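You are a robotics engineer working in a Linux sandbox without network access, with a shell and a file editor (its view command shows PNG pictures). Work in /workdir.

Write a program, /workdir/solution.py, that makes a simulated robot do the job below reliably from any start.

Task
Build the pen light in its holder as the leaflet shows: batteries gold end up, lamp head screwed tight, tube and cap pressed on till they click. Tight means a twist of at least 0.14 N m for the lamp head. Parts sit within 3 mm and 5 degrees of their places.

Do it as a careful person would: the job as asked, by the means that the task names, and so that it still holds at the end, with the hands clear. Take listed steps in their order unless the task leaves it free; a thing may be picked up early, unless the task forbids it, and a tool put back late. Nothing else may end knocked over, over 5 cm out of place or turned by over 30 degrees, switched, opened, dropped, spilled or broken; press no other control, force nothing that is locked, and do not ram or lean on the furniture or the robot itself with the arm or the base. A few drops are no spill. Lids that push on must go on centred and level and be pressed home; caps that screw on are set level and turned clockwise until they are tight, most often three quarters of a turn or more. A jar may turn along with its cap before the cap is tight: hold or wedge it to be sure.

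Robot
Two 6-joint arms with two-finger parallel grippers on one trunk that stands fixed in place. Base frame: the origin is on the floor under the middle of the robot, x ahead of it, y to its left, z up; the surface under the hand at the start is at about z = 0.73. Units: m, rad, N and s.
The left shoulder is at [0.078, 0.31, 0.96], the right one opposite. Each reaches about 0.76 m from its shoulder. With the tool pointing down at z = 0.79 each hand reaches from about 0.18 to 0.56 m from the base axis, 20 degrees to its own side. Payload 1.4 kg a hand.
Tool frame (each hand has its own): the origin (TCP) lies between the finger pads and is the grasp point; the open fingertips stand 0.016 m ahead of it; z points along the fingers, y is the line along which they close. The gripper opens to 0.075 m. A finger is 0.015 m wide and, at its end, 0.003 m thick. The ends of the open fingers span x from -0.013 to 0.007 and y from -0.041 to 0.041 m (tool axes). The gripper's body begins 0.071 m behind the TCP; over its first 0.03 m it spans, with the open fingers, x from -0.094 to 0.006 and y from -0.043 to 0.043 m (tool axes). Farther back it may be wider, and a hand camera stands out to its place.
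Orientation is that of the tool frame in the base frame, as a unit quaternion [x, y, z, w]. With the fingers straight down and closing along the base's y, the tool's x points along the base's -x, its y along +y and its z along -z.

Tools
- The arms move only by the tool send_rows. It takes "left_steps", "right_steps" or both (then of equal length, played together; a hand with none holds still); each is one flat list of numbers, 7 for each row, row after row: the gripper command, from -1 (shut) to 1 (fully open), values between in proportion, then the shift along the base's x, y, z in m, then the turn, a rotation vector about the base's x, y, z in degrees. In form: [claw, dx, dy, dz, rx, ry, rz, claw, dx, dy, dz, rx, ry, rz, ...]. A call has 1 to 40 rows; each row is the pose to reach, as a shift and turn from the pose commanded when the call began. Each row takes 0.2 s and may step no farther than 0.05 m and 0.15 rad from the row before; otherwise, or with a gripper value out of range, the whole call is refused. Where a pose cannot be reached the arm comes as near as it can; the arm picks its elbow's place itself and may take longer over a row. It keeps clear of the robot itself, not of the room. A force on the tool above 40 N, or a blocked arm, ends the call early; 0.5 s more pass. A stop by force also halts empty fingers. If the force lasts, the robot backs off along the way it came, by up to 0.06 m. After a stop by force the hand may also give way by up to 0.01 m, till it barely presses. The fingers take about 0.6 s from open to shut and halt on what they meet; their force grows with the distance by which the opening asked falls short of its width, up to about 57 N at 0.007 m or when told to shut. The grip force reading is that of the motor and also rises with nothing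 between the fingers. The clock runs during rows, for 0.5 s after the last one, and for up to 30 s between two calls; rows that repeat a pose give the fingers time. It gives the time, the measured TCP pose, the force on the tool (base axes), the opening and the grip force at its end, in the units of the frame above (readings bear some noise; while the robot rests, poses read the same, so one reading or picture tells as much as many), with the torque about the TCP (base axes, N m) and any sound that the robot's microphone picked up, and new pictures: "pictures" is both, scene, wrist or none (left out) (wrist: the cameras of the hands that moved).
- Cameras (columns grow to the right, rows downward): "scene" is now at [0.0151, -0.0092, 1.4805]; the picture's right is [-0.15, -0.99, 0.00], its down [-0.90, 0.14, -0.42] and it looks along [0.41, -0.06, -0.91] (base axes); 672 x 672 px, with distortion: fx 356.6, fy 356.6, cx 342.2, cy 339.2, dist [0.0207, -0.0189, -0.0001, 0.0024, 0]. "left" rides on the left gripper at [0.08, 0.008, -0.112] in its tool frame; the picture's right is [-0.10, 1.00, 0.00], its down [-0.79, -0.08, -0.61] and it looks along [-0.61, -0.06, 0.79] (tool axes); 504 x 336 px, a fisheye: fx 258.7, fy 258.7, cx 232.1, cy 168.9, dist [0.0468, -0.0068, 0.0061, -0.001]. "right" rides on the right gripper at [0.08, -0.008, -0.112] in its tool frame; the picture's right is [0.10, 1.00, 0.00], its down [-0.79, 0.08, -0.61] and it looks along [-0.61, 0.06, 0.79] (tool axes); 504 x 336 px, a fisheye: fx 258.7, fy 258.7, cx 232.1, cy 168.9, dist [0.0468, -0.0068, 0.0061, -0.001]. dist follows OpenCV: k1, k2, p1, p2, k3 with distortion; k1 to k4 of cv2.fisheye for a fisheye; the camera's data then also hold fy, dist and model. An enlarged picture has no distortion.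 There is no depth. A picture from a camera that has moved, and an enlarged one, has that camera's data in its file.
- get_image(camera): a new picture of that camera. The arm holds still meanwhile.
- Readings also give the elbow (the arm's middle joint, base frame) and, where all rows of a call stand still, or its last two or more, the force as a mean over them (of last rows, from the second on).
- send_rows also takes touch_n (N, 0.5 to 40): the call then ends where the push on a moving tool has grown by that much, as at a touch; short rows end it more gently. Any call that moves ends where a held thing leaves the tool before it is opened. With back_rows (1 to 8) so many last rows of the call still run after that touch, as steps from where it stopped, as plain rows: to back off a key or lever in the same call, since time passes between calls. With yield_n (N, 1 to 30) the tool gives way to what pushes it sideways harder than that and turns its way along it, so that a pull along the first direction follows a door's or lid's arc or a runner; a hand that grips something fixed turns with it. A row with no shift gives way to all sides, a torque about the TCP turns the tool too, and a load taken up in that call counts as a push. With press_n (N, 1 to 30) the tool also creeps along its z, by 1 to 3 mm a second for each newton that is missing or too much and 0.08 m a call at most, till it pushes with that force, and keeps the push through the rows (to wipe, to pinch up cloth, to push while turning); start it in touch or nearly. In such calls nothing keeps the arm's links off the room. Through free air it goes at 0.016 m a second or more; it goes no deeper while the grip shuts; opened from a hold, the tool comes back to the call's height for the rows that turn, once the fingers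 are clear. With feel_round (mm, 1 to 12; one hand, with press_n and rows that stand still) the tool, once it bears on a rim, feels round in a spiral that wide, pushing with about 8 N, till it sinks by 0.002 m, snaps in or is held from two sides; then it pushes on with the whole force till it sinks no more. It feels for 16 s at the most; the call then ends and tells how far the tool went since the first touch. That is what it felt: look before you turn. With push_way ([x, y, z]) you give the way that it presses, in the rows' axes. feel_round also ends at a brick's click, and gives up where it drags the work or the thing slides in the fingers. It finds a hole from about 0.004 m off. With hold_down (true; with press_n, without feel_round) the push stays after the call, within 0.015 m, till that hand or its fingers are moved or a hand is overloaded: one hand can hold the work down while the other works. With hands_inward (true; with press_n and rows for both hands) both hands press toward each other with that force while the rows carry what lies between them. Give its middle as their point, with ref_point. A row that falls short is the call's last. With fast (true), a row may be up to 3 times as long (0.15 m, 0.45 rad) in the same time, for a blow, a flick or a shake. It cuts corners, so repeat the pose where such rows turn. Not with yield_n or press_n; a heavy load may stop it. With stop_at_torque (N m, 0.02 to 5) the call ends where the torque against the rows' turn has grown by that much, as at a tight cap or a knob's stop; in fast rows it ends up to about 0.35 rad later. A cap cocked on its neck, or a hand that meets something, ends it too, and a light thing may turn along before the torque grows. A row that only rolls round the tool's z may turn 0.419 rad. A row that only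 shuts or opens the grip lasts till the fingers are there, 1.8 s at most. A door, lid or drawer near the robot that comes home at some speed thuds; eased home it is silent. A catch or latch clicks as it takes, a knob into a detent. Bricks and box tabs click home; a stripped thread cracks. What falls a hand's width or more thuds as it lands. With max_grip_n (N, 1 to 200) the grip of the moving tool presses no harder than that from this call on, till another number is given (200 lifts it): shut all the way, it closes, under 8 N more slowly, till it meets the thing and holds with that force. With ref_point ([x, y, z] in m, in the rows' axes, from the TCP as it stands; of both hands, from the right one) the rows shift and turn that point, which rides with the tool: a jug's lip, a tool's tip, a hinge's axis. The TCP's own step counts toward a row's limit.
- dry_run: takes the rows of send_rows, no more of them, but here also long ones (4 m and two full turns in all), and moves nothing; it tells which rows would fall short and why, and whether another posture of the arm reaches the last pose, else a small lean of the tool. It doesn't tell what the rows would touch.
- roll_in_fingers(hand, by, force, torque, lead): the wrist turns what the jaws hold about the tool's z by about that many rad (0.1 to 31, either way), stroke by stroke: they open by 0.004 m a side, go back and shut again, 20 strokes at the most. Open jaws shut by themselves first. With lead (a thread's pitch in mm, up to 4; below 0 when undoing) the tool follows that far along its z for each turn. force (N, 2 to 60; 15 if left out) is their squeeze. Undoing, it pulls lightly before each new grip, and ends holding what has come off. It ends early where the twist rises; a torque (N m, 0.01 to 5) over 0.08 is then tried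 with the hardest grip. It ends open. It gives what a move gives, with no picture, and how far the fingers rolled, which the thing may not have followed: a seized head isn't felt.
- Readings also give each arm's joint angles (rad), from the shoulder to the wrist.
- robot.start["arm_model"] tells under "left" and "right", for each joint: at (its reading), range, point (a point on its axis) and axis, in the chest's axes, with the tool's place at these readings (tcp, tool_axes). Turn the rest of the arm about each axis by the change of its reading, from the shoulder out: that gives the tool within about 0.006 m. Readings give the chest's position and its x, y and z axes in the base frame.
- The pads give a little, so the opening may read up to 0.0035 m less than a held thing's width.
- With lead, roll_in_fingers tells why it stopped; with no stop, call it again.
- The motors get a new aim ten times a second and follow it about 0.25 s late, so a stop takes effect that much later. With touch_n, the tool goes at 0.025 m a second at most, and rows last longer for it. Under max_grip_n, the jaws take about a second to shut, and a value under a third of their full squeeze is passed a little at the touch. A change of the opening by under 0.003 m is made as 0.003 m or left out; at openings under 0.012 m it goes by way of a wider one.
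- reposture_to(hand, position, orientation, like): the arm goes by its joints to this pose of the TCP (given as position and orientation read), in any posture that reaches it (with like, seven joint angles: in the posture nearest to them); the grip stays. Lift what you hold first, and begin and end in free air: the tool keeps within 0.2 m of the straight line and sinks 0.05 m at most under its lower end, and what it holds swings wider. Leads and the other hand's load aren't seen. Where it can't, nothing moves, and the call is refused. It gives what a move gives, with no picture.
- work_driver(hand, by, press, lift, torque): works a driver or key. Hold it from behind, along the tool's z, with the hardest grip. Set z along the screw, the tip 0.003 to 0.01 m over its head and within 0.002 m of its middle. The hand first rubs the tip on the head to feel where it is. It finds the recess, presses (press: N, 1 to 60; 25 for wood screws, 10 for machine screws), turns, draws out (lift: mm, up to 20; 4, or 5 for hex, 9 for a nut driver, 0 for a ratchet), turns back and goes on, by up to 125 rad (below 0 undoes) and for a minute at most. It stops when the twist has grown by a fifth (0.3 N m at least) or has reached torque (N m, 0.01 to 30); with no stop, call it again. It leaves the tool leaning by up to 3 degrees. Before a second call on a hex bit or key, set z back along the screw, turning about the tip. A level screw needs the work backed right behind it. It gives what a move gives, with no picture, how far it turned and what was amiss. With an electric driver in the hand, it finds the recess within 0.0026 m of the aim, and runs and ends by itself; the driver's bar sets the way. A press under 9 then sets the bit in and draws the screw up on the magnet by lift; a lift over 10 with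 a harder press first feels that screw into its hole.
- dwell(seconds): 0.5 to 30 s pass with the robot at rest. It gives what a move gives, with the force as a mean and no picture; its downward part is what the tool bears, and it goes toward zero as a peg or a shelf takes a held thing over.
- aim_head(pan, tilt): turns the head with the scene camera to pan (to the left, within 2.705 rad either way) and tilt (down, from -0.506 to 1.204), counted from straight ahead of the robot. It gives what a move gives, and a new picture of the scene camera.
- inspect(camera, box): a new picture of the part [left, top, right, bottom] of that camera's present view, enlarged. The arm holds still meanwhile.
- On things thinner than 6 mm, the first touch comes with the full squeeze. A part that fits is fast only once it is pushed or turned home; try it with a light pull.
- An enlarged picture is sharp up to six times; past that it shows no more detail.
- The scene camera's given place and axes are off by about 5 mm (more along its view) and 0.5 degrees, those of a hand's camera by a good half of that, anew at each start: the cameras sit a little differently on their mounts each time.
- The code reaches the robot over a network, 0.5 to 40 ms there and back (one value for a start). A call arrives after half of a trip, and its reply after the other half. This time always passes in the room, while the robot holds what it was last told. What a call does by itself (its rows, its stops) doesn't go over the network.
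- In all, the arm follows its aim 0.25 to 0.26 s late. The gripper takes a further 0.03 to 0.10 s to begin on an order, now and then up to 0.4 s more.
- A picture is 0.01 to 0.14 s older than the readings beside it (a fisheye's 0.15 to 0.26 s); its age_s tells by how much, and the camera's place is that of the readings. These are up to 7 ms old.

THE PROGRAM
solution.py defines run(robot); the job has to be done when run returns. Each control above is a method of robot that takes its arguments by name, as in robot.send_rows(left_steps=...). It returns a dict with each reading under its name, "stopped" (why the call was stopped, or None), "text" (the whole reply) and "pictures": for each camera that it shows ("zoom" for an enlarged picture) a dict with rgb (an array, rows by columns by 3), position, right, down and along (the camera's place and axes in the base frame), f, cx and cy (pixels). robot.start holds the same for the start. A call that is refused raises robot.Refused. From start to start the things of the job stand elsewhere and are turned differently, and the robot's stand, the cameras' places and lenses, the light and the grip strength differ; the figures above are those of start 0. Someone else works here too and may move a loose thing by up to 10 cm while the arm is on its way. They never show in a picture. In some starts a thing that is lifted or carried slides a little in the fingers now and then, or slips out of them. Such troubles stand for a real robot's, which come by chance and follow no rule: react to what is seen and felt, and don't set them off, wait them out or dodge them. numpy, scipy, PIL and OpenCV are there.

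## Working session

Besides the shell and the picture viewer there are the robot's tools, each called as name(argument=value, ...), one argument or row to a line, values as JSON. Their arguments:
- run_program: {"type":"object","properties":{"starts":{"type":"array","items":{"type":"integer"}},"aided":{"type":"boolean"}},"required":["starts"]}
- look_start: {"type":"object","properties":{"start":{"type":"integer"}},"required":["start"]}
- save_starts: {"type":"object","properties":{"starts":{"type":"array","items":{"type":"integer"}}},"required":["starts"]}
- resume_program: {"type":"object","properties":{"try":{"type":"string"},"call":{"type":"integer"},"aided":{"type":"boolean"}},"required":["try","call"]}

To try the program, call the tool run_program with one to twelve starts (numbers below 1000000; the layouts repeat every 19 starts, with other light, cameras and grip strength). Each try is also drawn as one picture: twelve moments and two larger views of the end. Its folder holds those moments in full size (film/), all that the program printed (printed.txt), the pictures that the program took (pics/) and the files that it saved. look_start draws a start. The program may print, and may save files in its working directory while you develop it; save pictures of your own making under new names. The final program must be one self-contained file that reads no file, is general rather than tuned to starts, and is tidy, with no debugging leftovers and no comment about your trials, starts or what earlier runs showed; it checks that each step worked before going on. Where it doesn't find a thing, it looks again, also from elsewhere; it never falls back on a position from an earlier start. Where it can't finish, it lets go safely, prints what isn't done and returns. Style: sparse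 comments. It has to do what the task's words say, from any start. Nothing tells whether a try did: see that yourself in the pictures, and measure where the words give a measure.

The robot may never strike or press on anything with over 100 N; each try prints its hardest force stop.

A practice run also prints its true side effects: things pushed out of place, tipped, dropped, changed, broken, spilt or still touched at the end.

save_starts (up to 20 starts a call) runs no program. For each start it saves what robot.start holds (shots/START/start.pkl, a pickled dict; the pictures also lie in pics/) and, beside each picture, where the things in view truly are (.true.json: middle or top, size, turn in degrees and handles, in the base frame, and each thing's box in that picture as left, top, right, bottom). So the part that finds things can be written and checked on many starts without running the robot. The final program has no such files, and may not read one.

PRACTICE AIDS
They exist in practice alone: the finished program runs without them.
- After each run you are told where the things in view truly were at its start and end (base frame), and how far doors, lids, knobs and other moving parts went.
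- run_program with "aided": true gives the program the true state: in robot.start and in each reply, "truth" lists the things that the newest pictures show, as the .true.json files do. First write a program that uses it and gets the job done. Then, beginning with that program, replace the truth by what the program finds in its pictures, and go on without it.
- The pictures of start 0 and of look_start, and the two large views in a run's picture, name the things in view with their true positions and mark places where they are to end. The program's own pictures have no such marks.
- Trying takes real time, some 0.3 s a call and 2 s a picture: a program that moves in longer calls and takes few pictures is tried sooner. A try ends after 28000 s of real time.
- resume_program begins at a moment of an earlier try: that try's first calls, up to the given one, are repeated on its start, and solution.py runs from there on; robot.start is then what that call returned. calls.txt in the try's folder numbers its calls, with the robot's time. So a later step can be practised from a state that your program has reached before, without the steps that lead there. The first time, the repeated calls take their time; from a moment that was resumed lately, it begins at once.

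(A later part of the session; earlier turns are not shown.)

run_program(
  starts=[1,3],
)

```text
start 1: the program ran to its end; ended at 978 s after 430 calls; force stops 0; side effects: none; picture: runs/025_start1/film.png
truly, at the start (base frame, m): slim battery middle [0.383, 0.116, 0.757], turned -73.0 degrees; slim battery middle [0.394, 0.077, 0.757], turned -73.0 degrees; slim battery middle [0.406, 0.039, 0.757], turned -73.0 degrees; pink liner middle [0.563, -0.323, 0.78], turned 175.0 degrees; lamp head middle [0.523, 0.13, 0.748], turned -32.0 degrees; clear tube middle [0.548, -0.12, 0.747], turned -70.0 degrees; end cap middle [0.399, -0.115, 0.739], turned -66.0 degrees; battery block middle [0.394, 0.077, 0.739], turned -73.0 degrees; blue liner middle [0.49, -0.23, 0.79], turned -90.0 degrees; small parcel middle [0.575, -0.48, 0.76], turned 7.0 degrees; pen light grip middle [0.535, 0.0, 0.777], turned -90.0 degrees; peg block middle [0.535, -0.23, 0.744], turned -90.0 degrees
truly, at the end (base frame, m): slim battery middle [0.543, 0.0, 0.803], turned -81.0 degrees; slim battery middle [0.53, 0.007, 0.803], turned -63.0 degrees; slim battery middle [0.531, -0.008, 0.803], turned -101.0 degrees; pink liner middle [0.534, 0.001, 0.89], turned -156.0 degrees; lamp head middle [0.535, 0.0, 0.827], turned -47.0 degrees; clear tube middle [0.535, 0.0, 0.889], turned 145.0 degrees; end cap middle [0.535, 0.0, 0.942], turned -44.0 degrees; blue liner middle [0.49, -0.23, 0.79], turned -90.0 degrees; small parcel middle [0.555, 0.47, 0.76], turned -6.0 degrees; small parcel middle [0.575, -0.48, 0.76], turned 7.0 degrees; peg block middle [0.535, -0.23, 0.744], turned -90.0 degrees; battery block middle [0.392, 0.075, 0.739], turned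 -74.0 degrees
The pen light is built.

start 3: the program ran to its end; ended at 1180 s after 516 calls; force stops 0; side effects: none; picture: runs/025_start3/film.png
truly, at the start (base frame, m): slim battery middle [0.572, 0.236, 0.757], turned -89.0 degrees; slim battery middle [0.573, 0.196, 0.757], turned -89.0 degrees; slim battery middle [0.573, 0.156, 0.757], turned -89.0 degrees; pink liner middle [0.479, -0.014, 0.78], turned -27.0 degrees; lamp head middle [0.503, 0.329, 0.748], turned 38.0 degrees; clear tube middle [0.657, 0.064, 0.747], turned -73.0 degrees; end cap middle [0.474, 0.166, 0.739], turned -147.0 degrees; blue liner middle [0.54, -0.23, 0.79], turned -90.0 degrees; small parcel middle [0.625, -0.48, 0.76], turned 7.0 degrees; peg block middle [0.585, -0.23, 0.744], turned -90.0 degrees; battery block middle [0.573, 0.196, 0.739], turned -89.0 degrees
truly, at the end (base frame, m): slim battery middle [0.58, 0.006, 0.803], turned -101.0 degrees; slim battery middle [0.58, -0.007, 0.803], turned -79.0 degrees; slim battery middle [0.593, -0.001, 0.803], turned -106.0 degrees; pink liner middle [0.586, -0.001, 0.89], turned -33.0 degrees; lamp head middle [0.585, 0.0, 0.827], turned 9.0 degrees; clear tube middle [0.585, 0.0, 0.889], turned 113.0 degrees; end cap middle [0.585, 0.0, 0.942], turned -161.0 degrees; blue liner middle [0.54, -0.23, 0.79], turned -90.0 degrees; small parcel middle [0.605, 0.47, 0.76], turned -6.0 degrees; small parcel middle [0.625, -0.48, 0.76], turned 7.0 degrees; peg block middle [0.585, -0.23, 0.744], turned -90.0 degrees; battery block middle [0.57, 0.197, 0.739], turned -89.0 degrees
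Looking again: a pose is out of reach.
The pen light is built.
```

```bash
cd /workdir && dev/s; dev/l 1 | grep -E "TEXT|twist" | cut -c1-170 | tail -12; dev/l 3 | grep -B8 "out of reach" | cut -c1-120
```

```text
025_start1 
  10s bat R 0.0 32: m2 w9.5 m4 d10.2 g1/0/.0 
  75s bat L 0.0 32: m2 w9.2 m13 d5.6 !v36r d22.2 g1/1/.0 
  172s bat R 0.0 28: m1 w9.7 m8 d9.2 !v51l d22.7 g1/1/1 
  242s head L 0.0 32: m2 w37.0 m9 d6.0 tw16:0.40>0.53 ok[0.0 -0.2 -12.0] 
  703s tube R 0.6 -60: m2 w33.2 !v73l !v75l !v77l !v79l m9 d3.0 F12 ok[0.0 -0.1 24.1] 
  800s liner R 1.2 48: m3 w27.3 m7 d0.5 m5 d7.9 d79.8 ok[-0.8 0.7 6.7] 
  892s cap L 0.2 44: m1 w38.3 m9 d9.8 F12 ok[-0.3 0.0 100.6] <The pen light is built.> 977s
025_start3 
  10s bat L 0.0 36: m3 w9.5 m9 d5.3 !v23r d26.0 g1/.06/.0 
  98s bat L 0.0 36: m1 w9.2 m5 d4.6 !v36r d27.7 g.54/.73/.17 
  155s bat L 0.0 52: m2 w9.5 m5 d0.3 m6 d0.2 m14 d12.2 g.52/.79/.92 
  289s head L 0.0 36: m3 w37.2 m5 d4.3 tw15:0.00>0.33 ok[0.1 -0.2 -12.1] 
  708s tube L 5.4 72 L 1.2 -48: m4 w33.0 
  805s tube R 0.0 84: m5 w32.3 !v93r !v94l <a pose is out of reach.> 
  897s tube L 0.0 84: m6 w33.2 m12 d6.5 F15 ok[-0.2 0.0 24.1] 
  993s liner R 1.6 52: m3 w27.4 m16 d8.7 d77.2 ok[0.5 -0.9 8.2] 
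  1114s cap L 0.2 44: m1 w38.6 m6 d3.6 F15 ok[0.0 -0.3 100.8] <The pen light is built.> 1179s
496s twist 20 0.10 37.3mm [-3.0 2.1 -8.1]
519s twist 20 0.05 37.0mm [-1.5 1.3 -8.8]
540s twist 20 0.08 37.3mm [-2.3 2.4 -8.4]
562s twist 20 0.06 37.0mm [-2.3 2.6 -7.2]
584s twist 20 0.10 37.0mm [-2.2 2.4 -9.7]
605s twist 20 0.10 37.3mm [-1.9 2.3 -9.6]
628s twist 20 0.08 36.7mm [-2.1 2.1 -10.8]
651s twist 20 0.18 37.3mm [-2.0 2.3 -10.5]
671s twist 20 0.40 36.5mm [0.8 1.6 -9.7]
690s twist 45 0.53 36.5mm [0.6 1.2 -9.5]
783s TEXT heard: snap
963s TEXT heard: snap
857s   miss [2.3 1.6] above 8.0mm lean 1.80
862s   miss [1.1 1.4] above 7.9mm lean 1.30
868s   miss [1.9 0.5] above 7.4mm lean 1.20
873s    v93 r tube 0.51/223 0.86/84 [-1.1 -1.6 0.5] * REJECTED
873s    v94 l tube 0.31/208 0.62/151 [-0.7 -0.1 -7.7] * REJECTED
873s    v95 r tube 0.65/283 [-8.8 -4.8 7.3] * 
873s    v96 r tube 0.70/284 0.86/84 [0.5 -0.5 -1.0] * 
873s    v97 l tube 0.90/243 0.95/150 [-0.9 0.1 -0.2] * 
873s PRINT Looking again: a pose is out of reach.
```

```bash
cd /workdir && dev/l 3 | awk '$1+0>=180 && $1+0<=290' | cut -c1-90 | grep -vE " v[0-9]+ s"; echo; dev/l 3 | awk '$1+0>=830 && $1+0<=858' | cut -c1-90; echo; dev/l 1 | awk '$1+0>=825 && $1+0<=860' | cut -c1-90 | tail -9
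```

```text
185s   miss [0.2 1.9] above 11.1mm lean 0.20
189s   miss [-0.5 0.8] above 11.1mm lean 0.30
193s   miss [0.1 0.4] above 10.5mm lean 0.30
198s    v44 l tery 1.00/87 0.94/141 [0.6 2.1 0.2]  
198s    v45 r tery 0.67/64 0.96/204 [0.2 0.3 -0.2] * 
198s   miss [-0.3 -0.0] above 10.3mm lean 0.40
203s    v46 l tery 1.00/63 0.95/128 [-0.1 2.8 -0.9]  
203s    v47 r tery 0.74/39 0.92/198 [0.3 0.1 -0.2] * 
203s depth 0.3mm [0.3 -2.3 0.0] [1.5 0.6]
207s    v48 l tery 0.95/87 0.94/135 [2.8 -0.2 4.3]  
207s    v49 r tery 0.73/64 0.95/204 [-0.1 0.1 0.0] * 
207s   miss [-0.7 -2.5] above 12.5mm lean 1.50
212s   miss [0.4 -0.7] above 12.5mm lean 1.30
216s   miss [0.3 -0.1] above 12.9mm lean 1.30
216s    v50 l tery 0.98/88 0.93/133 [1.0 1.6 -0.3]  
216s    v51 r tery 0.73/64 0.95/204 [0.1 0.1 -0.0] * 
216s   miss [-0.2 -0.7] above 12.8mm lean 1.60
220s   miss [0.1 -0.2] above 12.8mm lean 1.60
220s    v52 l tery 0.98/89 0.93/133 [1.4 2.5 -0.2]  
220s    v53 r tery 0.75/64 0.95/204 [0.2 0.2 -0.0] * 
220s   miss [0.4 0.1] above 12.9mm lean 1.30
224s    v54 l tery 1.00/66 0.95/125 [-1.2 3.5 -4.1]  
224s    v55 r tery 0.75/40 0.92/198 [-0.0 0.0 -0.1] * 
224s depth 0.2mm [-0.9 -2.7 0.0] [0.5 0.4]
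228s    v56 l tery 0.99/86 0.95/128 [0.3 -2.3 2.8]  
228s    v57 r tery 0.78/64 0.95/204 [0.0 -0.2 0.2] * 
228s   miss [-2.7 -4.3] above 14.4mm lean 1.80
234s   miss [-2.6 -1.1] above 13.7mm lean 0.30
238s   miss [0.3 -1.0] above 11.5mm lean 0.50
242s   miss [0.8 -0.1] above 11.5mm lean 0.70
246s    v58 l tery 1.00/86 0.93/134 [2.0 4.5 -1.3]  
246s    v59 r tery 0.70/64 0.94/204 [-0.2 -0.2 0.1] * 
246s   miss [1.8 2.1] above 13.1mm lean 1.00
251s   miss [0.5 0.2] above 13.1mm lean 0.60
255s   miss [0.1 0.2] above 13.5mm lean 0.50
255s    v60 l tery 1.00/87 0.93/134 [1.6 2.3 -0.0]  
255s    v61 r tery 0.68/63 0.95/205 [0.0 0.1 -0.0] * 
255s   miss [1.8 2.4] above 13.7mm lean 1.20
259s   miss [0.4 0.7] above 14.0mm lean 0.90
263s   miss [-0.2 -0.1] above 14.0mm lean 0.70
263s    v62 l tery 0.98/86 0.93/134 [-0.2 0.3 0.1]  
263s    v63 r tery 0.83/64 0.94/205 [0.1 0.1 -0.1] * 
263s   miss [-1.4 -2.5] above 13.5mm lean 0.50
268s   miss [-0.4 -0.8] above 13.5mm lean 0.30
272s   miss [0.2 0.2] above 13.5mm lean 0.40
272s    v64 l tery 1.00/86 0.93/132 [0.9 1.9 -0.3]  
272s    v65 r tery 0.69/64 0.94/205 [-0.0 -0.1 0.1] * 
272s   miss [-0.2 -0.2] above 13.5mm lean 0.20
278s    v66 l tery 0.98/49 0.95/143 [-0.2 1.8 0.6]  
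278s    v67 r tery 0.81/27 0.92/201 [-0.8 0.2 -0.0] * 
278s depth 12.2mm [-1.4 -1.0 0.0] [2.1 1.1]
289s gold [np.float64(0.52), np.float64(0.79), np.float64(0.92)]
289s seated True [-3.8 -6.5 -40.0] [0.0 0.0]
289s PLAN lamp head left 0.0 36 [588, 6, 816] -

832s   miss [-1.7 3.8] above 4.3mm lean 0.80
838s grasp error [1.2 6.0 3.9 -2.4 -1.3 0.5]
840s width 32.3mm
842s    v90 r tube 0.79/243 [1.1 -2.1 0.6] * 
842s in hand [2.2 -0.1 -1.8 0.0 -2.7 -0.1]
850s    v91 r tube 0.72/214 0.87/117 [3.8 2.0 3.6] * 
850s    v92 l tube 0.92/220 0.93/151 [1.4 3.9 0.5] * 
850s   miss [20.3 10.4] above 6.3mm lean 10.70
857s   miss [2.3 1.6] above 8.0mm lean 1.80

844s   miss [-0.5 -0.1] above 9.6mm lean 0.20
848s   miss [-0.5 -0.1] above 9.6mm lean 0.20
852s   miss [0.5 0.5] above 10.1mm lean 0.40
857s    v90 r iner 0.83/169 0.92/75 [-0.1 0.1 0.1] * 
857s    v91 l iner 0.90/118 0.92/306 [0.1 -0.1 0.0]  
857s   miss [-0.2 0.2] above 10.6mm lean 0.30
859s    v92 r iner 0.87/168 0.86/111 [-1.8 -2.3 0.7] * 
859s    v93 l iner 0.84/129 0.90/290 [0.1 -0.0 0.0] * 
859s depth 0.5mm [-0.0 -0.5 0.0] [0.5 0.0]
```

```bash
cd /workdir && dev/l 3 | awk '$1+0>=708 && $1+0<=833' | cut -c1-100; W=380 dev/m 3 88 89 90 92
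```

```text
708s    v80 l grip 0.99/146 0.91/104 [-0.0 0.4 -1.4]  
708s    v81 r grip 0.98/146 0.96/102 [0.3 -0.6 0.1]  
708s    v82 s grip 0.89/171 0.82/113 [-0.1 0.1 0.1]  
708s seated True [0.1 -0.2 -12.1] [0.5 -0.2]
708s PLAN clear tube left 5.4 72 [588, 7, 834] left 1.2 -48 [428, -208, 747]
746s    v83 l tube 0.87/321 [3.6 -2.5 1.5]  
750s    v84 l tube 0.91/312 [1.7 -1.9 1.2]  
750s   miss [2.7 -2.8] above 7.6mm lean 0.50
754s   miss [-2.4 -0.3] above 0.1mm lean 1.70
760s   miss [-0.0 -1.5] above 5.9mm lean 0.70
764s   miss [-1.4 -0.2] above -1.0mm lean 1.70
771s grasp error [0.8 -0.8 1.9 0.7 0.7 -0.8]
774s width 33.0mm
776s    v85 l tube 0.87/290 [0.8 0.2 -0.6]  
776s in hand [-0.7 0.4 -0.1 -0.4 1.0 -0.4]
785s    v86 l tube 0.89/288 [0.1 0.3 -0.1]  
786s   miss [2.2 0.3] above 5.8mm lean 0.40
805s    v87 s tube 0.97/330 [-4.3 -1.0 0.3]  
805s found clear tube [397.7 -163.1 747.0] 90 1
805s PLAN clear tube right 0.0 84 [589, 7, 834] -
815s    v88 r tube 0.91/327 [-2.3 6.6 -0.3]  
818s    v89 r tube 0.92/324 [-1.5 0.6 -1.0]  
818s   miss [-3.1 5.5] above 1.9mm lean 1.00
824s   miss [-3.5 5.3] above 5.1mm lean 1.20
828s   miss [-2.8 4.3] above 5.2mm lean 1.10
832s   miss [-1.7 3.8] above 4.3mm lean 0.80
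```

View /workdir/tmp/a.png

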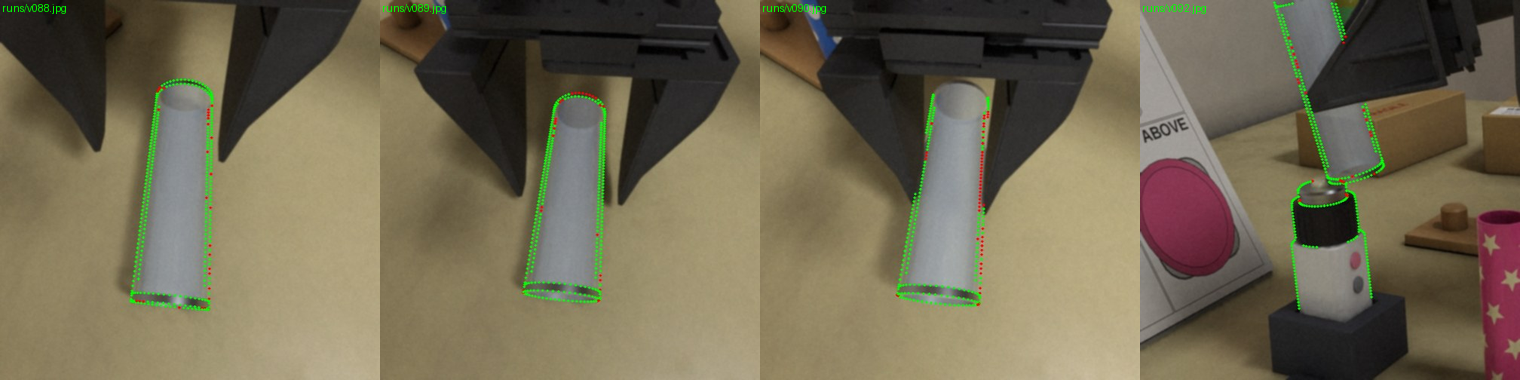

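```bash
cd /workdir && wc -l src/*.py dev/*.py && cat src/a_kin.py src/b_shape.py src/c_parts.py
```

```text
   127 src/a_kin.py
   141 src/b_shape.py
   109 src/c_parts.py
   254 src/d_vision.py
   235 src/e_arm.py
   245 src/f_scene.py
   150 src/g_plan.py
   309 src/h_job.py
    17 dev/an1.py
    17 dev/an10.py
    14 dev/an11.py
    13 dev/an12.py
     7 dev/an13.py
    19 dev/an14.py
    13 dev/an3.py
    20 dev/an5.py
    27 dev/an6.py
     6 dev/an7.py
    14 dev/an8.py
    18 dev/an9.py
     8 dev/build.py
    34 dev/bundle.py
    28 dev/dims.py
     6 dev/dims2.py
     6 dev/ed.py
    38 dev/exp1.py
    24 dev/exp2.py
    23 dev/exp3.py
    40 dev/exp4.py
    23 dev/exp5.py
    47 dev/exp6.py
    18 dev/exp7.py
    26 dev/exp8.py
    44 dev/exphead.py
    61 dev/fing.py
    72 dev/hooks.py
    29 dev/kin.py
    23 dev/kin0.py
    27 dev/mock.py
    21 dev/mock_extra.py
    20 dev/mont.py
    27 dev/off.py
    43 dev/old_parts.py
   110 dev/old_shape.py
   198 dev/old_vision.py
    29 dev/plan_test.py
    29 dev/replay.py
    25 dev/st.py
    22 dev/vis.py
  2856 total
from collections import namedtuple
from contextlib import suppress
from functools import lru_cache

import cv2
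import numpy as np
from scipy import ndimage
from scipy.spatial import ConvexHull
from scipy.spatial.transform import Rotation

UP = np.array([0.0, 0.0, 1.0])
TABLE = 0.73
SIDES = ("left", "right")


# ---------------------------------------------------------------- geometry

def unit(v):
    return v / np.maximum(np.linalg.norm(v, axis=-1, keepdims=True), 1e-12)


def norm(v):
    return np.linalg.norm(v, axis=-1)


def exp_rot(v):
    return cv2.Rodrigues(np.asarray(v, float))[0]


def log_rot(R):
    return Rotation.from_matrix(R).as_rotvec()


def pose(p=(0, 0, 0), R=None):
    T = np.eye(4)
    T[:3, 3] = p
    if R is not None:
        T[:3, :3] = R
    return T


def inv(T):
    return pose(-T[:3, :3].T @ T[:3, 3], T[:3, :3].T)


def apply(T, points):
    return np.asarray(points, float) @ T[:3, :3].T + T[:3, 3]


def moved(T, step):
    """T shifted by step[:3] and turned about its own origin by step[3:], in outer axes."""
    turn = exp_rot(step[3:]) if len(step) == 6 else np.eye(3)
    return pose(T[:3, 3] + step[:3], turn @ T[:3, :3])


def gap(T, goal):
    return np.r_[goal[:3, 3] - T[:3, 3], log_rot(goal[:3, :3] @ T[:3, :3].T)]


def spin(degrees):
    return pose(R=exp_rot(np.radians(degrees) * UP))


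def raised(T, height):
    return pose(height * UP) @ T


def tool_axes(heading, tilt):
    """Jaws level, fingers leaning from straight down by tilt toward heading (degrees)."""
    angles = np.stack(np.broadcast_arrays(heading, 180.0 - np.asarray(tilt)), -1)
    return Rotation.from_euler("ZY", angles, degrees=True).as_matrix()


# ---------------------------------------------------------------- arm model

SHOULDER = {"left": np.array([0.06, 0.3, 0.96]), "right": np.array([0.06, -0.3, 0.96])}
UPPER_ARM, FOREARM, BEND = 0.264, np.hypot(0.245, 0.06), np.arctan2(0.06, 0.245)
WRIST_TO_TCP = np.array([0.044, 0.0, 0.1663])
Q_LOW = np.array([-2.5, -1.536, BEND, -1.536, -1.536, -2.059])
Q_HIGH = np.array([2.5, 2.059, 3.054, 1.536, 1.536, 2.059])


def joints_for(side, T):
    """Joint angles for one or many tool poses; nan where out of reach."""
    x, z = T[..., :3, 0], T[..., :3, 2]
    wrist = T[..., :3, 3] - T[..., :3, :3] @ WRIST_TO_TCP - SHOULDER[side]
    out = unit(wrist * [1, 1, 0])
    pitch = np.arctan2((z * out).sum(-1), z[..., 2]) % (2 * np.pi)
    sin, cos = np.sin(pitch)[..., None], np.cos(pitch)[..., None]
    link, across = out * sin + UP * cos, out * cos - UP * sin
    reach = wrist - 0.074 * link - 0.02 * out
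    c = ((reach ** 2).sum(-1) - UPPER_ARM ** 2 - FOREARM ** 2) / (2 * UPPER_ARM * FOREARM)
    elbow = np.arccos(np.where(np.abs(c) <= 1, c, np.nan))
    lift = np.arctan2((reach * out).sum(-1), reach[..., 2])
    lift = lift - np.arctan2(FOREARM * np.sin(elbow), UPPER_ARM + FOREARM * c)
    swing = np.arcsin(np.clip((z * np.cross(UP, out)).sum(-1), -1, 1))
    roll = np.arctan2((x * np.cross(z, across)).sum(-1), (x * across).sum(-1))
    yaw = np.arctan2(out[..., 1], out[..., 0])
    return np.stack([yaw, lift, elbow + BEND, pitch - lift - elbow - BEND, swing, roll], -1)


def chain(side, q):
    """The tool pose, a point on each joint axis, and those axes."""
    out = np.array([np.cos(q[0]), np.sin(q[0]), 0.0])
    level = np.array([-out[1], out[0], 0.0])

    def lean(angle):
        return out * np.sin(angle) + UP * np.cos(angle)

    pitch = q[1] + q[2] + q[3]
    links = [SHOULDER[side], 0.02 * out, UPPER_ARM * lean(q[1]),
             FOREARM * lean(q[1] + q[2] - BEND), 0.074 * lean(pitch), np.zeros(3)]
    points = np.cumsum(links, 0)
    across = lean(pitch + np.pi / 2)
    z = lean(pitch) * np.cos(q[4]) + level * np.sin(q[4])
    x = across * np.cos(q[5]) + np.cross(z, across) * np.sin(q[5])
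    R = np.stack([x, np.cross(z, x), z], 1)
    return pose(points[5] + R @ WRIST_TO_TCP, R), points, np.array([UP, level, level, level, -across, z])


def tool_pose(side, q):
    return chain(side, q)[0]


def jacobian(side, q):
    T, points, axes = chain(side, q)
    return np.r_[np.cross(axes, T[:3, 3] - points).T, axes.T]


# ---------------------------------------------------------------- shapes

# How the colour changes on crossing an edge inward, and how much any other change counts.
NONE, ANY, LIGHT, DARK, RED, GREEN, GOLD, GLASS = range(8)
CUES = np.array([[0, 0, 0], [0, 0, 0], [0.3, 0.4, 0.3], [-0.3, -0.4, -0.3], [1, -1.1, 0],
                 [-1, 1.05, 0], [0.7, 0, -1], [-0.6, 0, 0.7]], np.float32)
LENIENCY = np.array([0, 0.6, 0, 0, 0, 0, 0, 0.4], np.float32)


def ring(radius, z, half_side=0.0, count=48):
    angle = (np.arange(count) + 0.5) * 2 * np.pi / count
    way = np.c_[np.cos(angle), np.sin(angle)]
    return np.c_[way * radius + np.sign(way) * half_side, np.full(count, z)]


def rect(x0, x1, y0, y1, z):
    return np.array([[x1, y1, z], [x0, y1, z], [x0, y0, z], [x1, y0, z]], float)


class Shape:
    """Sampled edges and convex pieces of a rigid thing. Measures are given in mm."""

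    def __init__(self, opaque=True):
        self.opaque = opaque
        self.edges = np.zeros((0, 7, 3))  # point, tangent, two normals, two inward ways, three cues
        self.pieces, self.tinted, self.hulls = [], [], []

    @property
    def corners(self):
        return np.concatenate(self.pieces)

    def solid(self, points, tinted=True):
        """A convex piece; a tinted one has the colour by which the thing is found."""
        points = np.reshape(points, (-1, 3)) / 1000.0
        self.hulls.append(np.unique(ConvexHull(points).equations.round(6), axis=0))
        self.pieces.append(points)
        self.tinted.append(tinted)
        return self

    def loft(self, rings, cues, creases=None, spacing=0.002):
        """A skin over the rings: a silhouette cue for each band, and cues for rings seen face on."""
        rings = np.array(rings) / 1000.0
        after = np.roll(rings, -1, 1)
        middle = (rings[:-1] + rings[1:] + after[:-1] + after[1:]) / 4
        normal = unit(np.cross(after[1:] - rings[:-1], rings[1:] - after[:-1]))
        rows = [self.edges]

        def add(a, b, middles, normals, marks):
            tangent = unit(b - a)
            ways = [unit(np.cross(tangent, np.cross(m - a, tangent))) for m in middles]
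            counts = np.maximum(np.round(norm(b - a) / spacing), 1).astype(int) * any(marks)
            share = np.concatenate([(np.arange(n) + 0.5) / max(n, 1) for n in counts])
            row = np.repeat(np.stack([a, tangent, *normals, *ways, a * 0 + marks], 1), counts, 0)
            row[:, 0] += share[:, None] * np.repeat(b - a, counts, 0)
            rows.append(row)

        for k, cue in enumerate(cues):
            if rings[k + 1, 0, 2] != rings[k, 0, 2]:
                add(rings[k], rings[k + 1], (middle[k], np.roll(middle[k], 1, 0)),
                    (normal[k], np.roll(normal[k], 1, 0)), (cue, cue, NONE))
            if k:
                add(rings[k], after[k], middle[k - 1:k + 1], normal[k - 1:k + 1],
                    (cues[k - 1], cue, (creases or {}).get(k, NONE)))
        self.edges = np.concatenate(rows)
        return self

    def lathe(self, profile, cues, creases=None):
        return self.loft([ring(r, z) for r, z in profile], cues, creases)

    def drum(self, radius, low, high, tinted=True):
        return self.solid([ring(radius, low, count=24), ring(radius, high, count=24)], tinted)

    def box(self, x0, x1, y0, y1, low, high, cue):
        x, y = (x0 + x1) / 2, (y0 + y1) / 2
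        walls = [rect(x0, x1, y0, y1, low), rect(x0, x1, y0, y1, high)]
        rings = [rect(x, x, y, y, low), *walls, rect(x, x, y, y, high)]
        return self.loft(rings, [cue] * 3, spacing=0.003).solid(walls)

    def outline(self, eye):
        """Points, tangents, inward ways and cues of the edges that face the eye."""
        e = self.edges
        ray = eye - e[:, 0]
        one, two = (ray * e[:, 2]).sum(1) > 0, (ray * e[:, 3]).sum(1) > 0
        cue = np.select([one & two, one, two], [e[:, 6, 2], e[:, 6, 0], e[:, 6, 1]], NONE).astype(int)
        inward = np.where(one[:, None], e[:, 4], e[:, 5])
        inward = np.where((one & two)[:, None], inward, -unit(e[:, 2] + e[:, 3]))
        keep = cue != NONE
        return e[keep, 0], e[keep, 1], inward[keep], cue[keep]

    def hides(self, eye, points, margin):
        hidden = np.zeros(len(points), bool)
        for planes in self.hulls * self.opaque:
            start = planes[:, :3] @ eye + planes[:, 3] - margin
            slope = (points - eye) @ planes[:, :3].T + 1e-12
            at = -start / slope
            enter = np.where(slope < 0, at, 0).max(1, initial=0)
            hidden |= (enter > 0) & (enter < np.where(slope > 0, at, 1).min(1, initial=1))
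        return hidden

    def distance(self, points):
        return np.min([(points @ planes[:, :3].T + planes[:, 3]).max(-1) for planes in self.hulls], 0)

    def cloud(self, spacing):
        """Points that fill the shape, among them its corners."""
        share = np.linspace(0, 0.5, 5)[:, None, None, None]
        points = np.concatenate([(share * p + (1 - share) * p[:, None]).reshape(-1, 3) for p in self.pieces])
        spaced = np.unique(np.round(points / spacing), axis=0, return_index=True)[1]
        return np.unique(np.r_[self.corners, points[spaced]], axis=0)


class Body:
    """A shape, or a bare frame, posed in its parent or else in the base frame."""

    kind = None

    def __init__(self, shape, T, parent=None):
        self.shape, self.T, self.parent = shape, T, parent

    @property
    def world(self):
        return self.parent.world @ self.T if self.parent else self.T

    @property
    def middle(self):
        corners = self.shape.corners
        return apply(self.world, (corners.min(0) + corners.max(0)) / 2)

    @property
    def radius(self):
        return norm(np.ptp(self.shape.corners, axis=0)) / 2

    def nudge(self, step):
        self.T = moved(self.T, step)

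    def lineage(self):
        return [self] + (self.parent.lineage() if self.parent else [])

    def attach(self, parent):
        self.T, self.parent = inv(parent.world) @ self.world if parent else self.world, parent


# ---------------------------------------------------------------- the things of the job

def holder_shape():
    return Shape().box(-30, 30, -30, 30, 0, 36, DARK).box(-11.7, 11.7, -52, 52, 0, 4, DARK)


def battery_shape():
    profile = [(0, 0), (5.15, 0), (5.15, 31), (5.15, 43.6), (0, 43.6)]
    shape = Shape().lathe(profile, [GREEN, GREEN, GOLD, GOLD], {2: GREEN})
    return shape.drum(5.15, 0, 31).drum(5.15, 29, 43.6, False)


def grip_shape():
    body = [ring(7.5, -55, 10.5, 24), ring(7.5, -13.5, 10.5, 24), ring(6, -12, 10.5, 24)]
    neck = [(15.55, -12), (15.55, -4), (15.3, -3), (15.3, 0), (13.5, 0), (0, 0)]
    return (Shape().loft(body + [ring(0, -12, 0, 24)], [ANY] * 3).solid(body, False)
            .lathe(neck, [ANY, NONE, ANY, ANY, NONE], {4: LIGHT}).drum(15.3, -14, 0, False))


def head_shape():
    profile = [(0, 0), (18.9, 0), (19.3, 3), (19.3, 20.3), (18.9, 23.3), (14.5, 23.3), (14.5, 30.3),
               (13, 31.8), (0, 31.8)]
    return (Shape().lathe(profile, [DARK] * 5 + [ANY] * 3, {5: DARK})
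            .drum(18.9, 0, 23.3).drum(14.3, 21, 30.5).drum(5.5, 30, 35.5, False))


def tube_shape():
    profile = [(0, 0), (17, 0), (17, 3), (17, 109), (17, 112), (0, 112)]
    shape = Shape(opaque=False).lathe(profile, [ANY, ANY, GLASS, ANY, ANY], dict.fromkeys(range(1, 5), ANY))
    return shape.lathe([(14.9, 8), (14.9, 104)], [GLASS]).drum(17, 0, 112)


def liner_shape():
    profile = [(0, 0), (14.1, 0), (14.1, 100), (12.8, 100), (0, 100)]
    return Shape().lathe(profile, [RED] * 3 + [NONE], {3: LIGHT}).drum(14.1, 0, 100)


def cap_shape():
    profile = [(0, 0), (17.4, 0), (19.8, 0), (19.8, 16.1), (17, 19), (0, 19)]
    return Shape().lathe(profile, [NONE] + [RED] * 4, {1: ANY}).drum(19.8, 0, 16.1).drum(17, 0, 19)


def finger_shape(sign):
    cuts = [(-88, 7, 2, 25, -57), (-51, 7, 1.5, 19, -40), (-37, 7.5, 1.2, 12.6, -25),
            (-18, 6.5, 0, 6.8, -2), (-10.8, 7.5, 0, 4.5, 6), (-3, 7.5, 0.1, 2.8, 16)]
    rings = [(rect(*cut) * [1, sign, 1])[::sign] for cut in cuts]
    shape = Shape().loft(rings + [np.tile(rings[-1].mean(0), (4, 1))], [NONE] * 2 + [DARK] * 4, spacing=0.0015)
    for pair in zip(rings, rings[1:]):
        shape.solid(pair)
    return shape


def palm_shape():
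    shape = Shape()
    for *sides, low, high in [(-90, 7, -50, 50, -85, -57), (-75, -13, -31, 31, -200, -85),
                              (72, 104, -22, 22, -138, -104), (-13, 72, -15, 15, -150, -128)]:
        shape.solid([rect(*sides, low), rect(*sides, high)])
    return shape


class Kind:
    """A kind of thing. Its frame lies in the middle of its lower end, with z along its axis.

    rests: the tilts at which it can lie on a table, each with the turn after which it looks the same.
    holds: heights on its axis, each with the point of the tool that may go there and a cost."""

    def __init__(self, name, colour, shape, rests, holds=(), squeeze=25):
        self.name, self.colour, self.shape = name, colour, shape
        self.rests, self.holds, self.squeeze = rests, holds, squeeze
        self.radius, self.height = norm(shape.corners[:, :2]).max(), shape.corners[:, 2].max()
        self.two_ended = rests.get(90) == 180

    def resting_poses(self, step):
        """How it can rest on a level surface, its middle over the origin."""
        for tilt, period in self.rests.items():
            R = exp_rot([0, np.radians(tilt), 0])
            T = pose([-R[0, 2] * self.height / 2, 0, -(self.shape.corners @ R[2]).min()], R)
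            yield from (spin(angle - period / 2) @ T for angle in range(0, period or 1, step))


PAD, PAD_END, PAD_TIP = np.array([[0.001, 0, 0.008], [0.004, 0, 0.0125], [0.001, 0, 0.019]])
HOLDER = Kind("holder", "dark", holder_shape(), {0: 180})
GRIP = Kind("grip", None, grip_shape(), {})
BLOCK = Kind("battery block", "block", Shape().box(-65, 65, -22, 22, 0, 18, ANY), {0: 180})
BATTERY = Kind("battery", "green", battery_shape(), {0: 0, 90: 360, 180: 0},
               [(0.037, PAD, 0), (0.038, PAD_END, 1)])
HEAD = Kind("lamp head", "dark", head_shape(), {0: 0, 90: 360, 161: 360},
            [(0.015, PAD, 0), (0.02, PAD_END, 2), (0.0285, PAD_END, 4), (0.0285, PAD_TIP, 12)])
TUBE = Kind("clear tube", "glass", tube_shape(), {0: 0, 90: 180},
            [(0.05, PAD, 0), (0.075, PAD, 0.5), (0.095, PAD, 0.7), (0.06, PAD_END, 3), (0.1, PAD_END, 4)])
LINER = Kind("pink liner", "pink", liner_shape(), {0: 0, 90: 180}, [(0.09, PAD, 0), (0.09, PAD_END, 3)], 10)
CAP = Kind("end cap", "pink", cap_shape(), {0: 0, 90: 360, 180: 0},
           [(0.013, PAD, 0), (0.012, PAD_END, 2), (0.006, PAD, 3), (0.014, PAD_TIP, 12)], 20)

NECK = pose([0, 0, 0.091])  # the top of the grip, in its holder
SLOTS = [pose([x, 0, 0.005]) for x in (-0.04, 0, 0.04)]
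CHAMBERS = [spin(angle) @ pose([0.0075, 0, 0]) for angle in (0, 120, 240)]


class Part(Body):
    def __init__(self, kind, T, parent=None):
        super().__init__(kind.shape, T, parent)
        self.kind = kind

    @property
    def loose(self):
        return not self.parent or self.parent.kind is BLOCK
```

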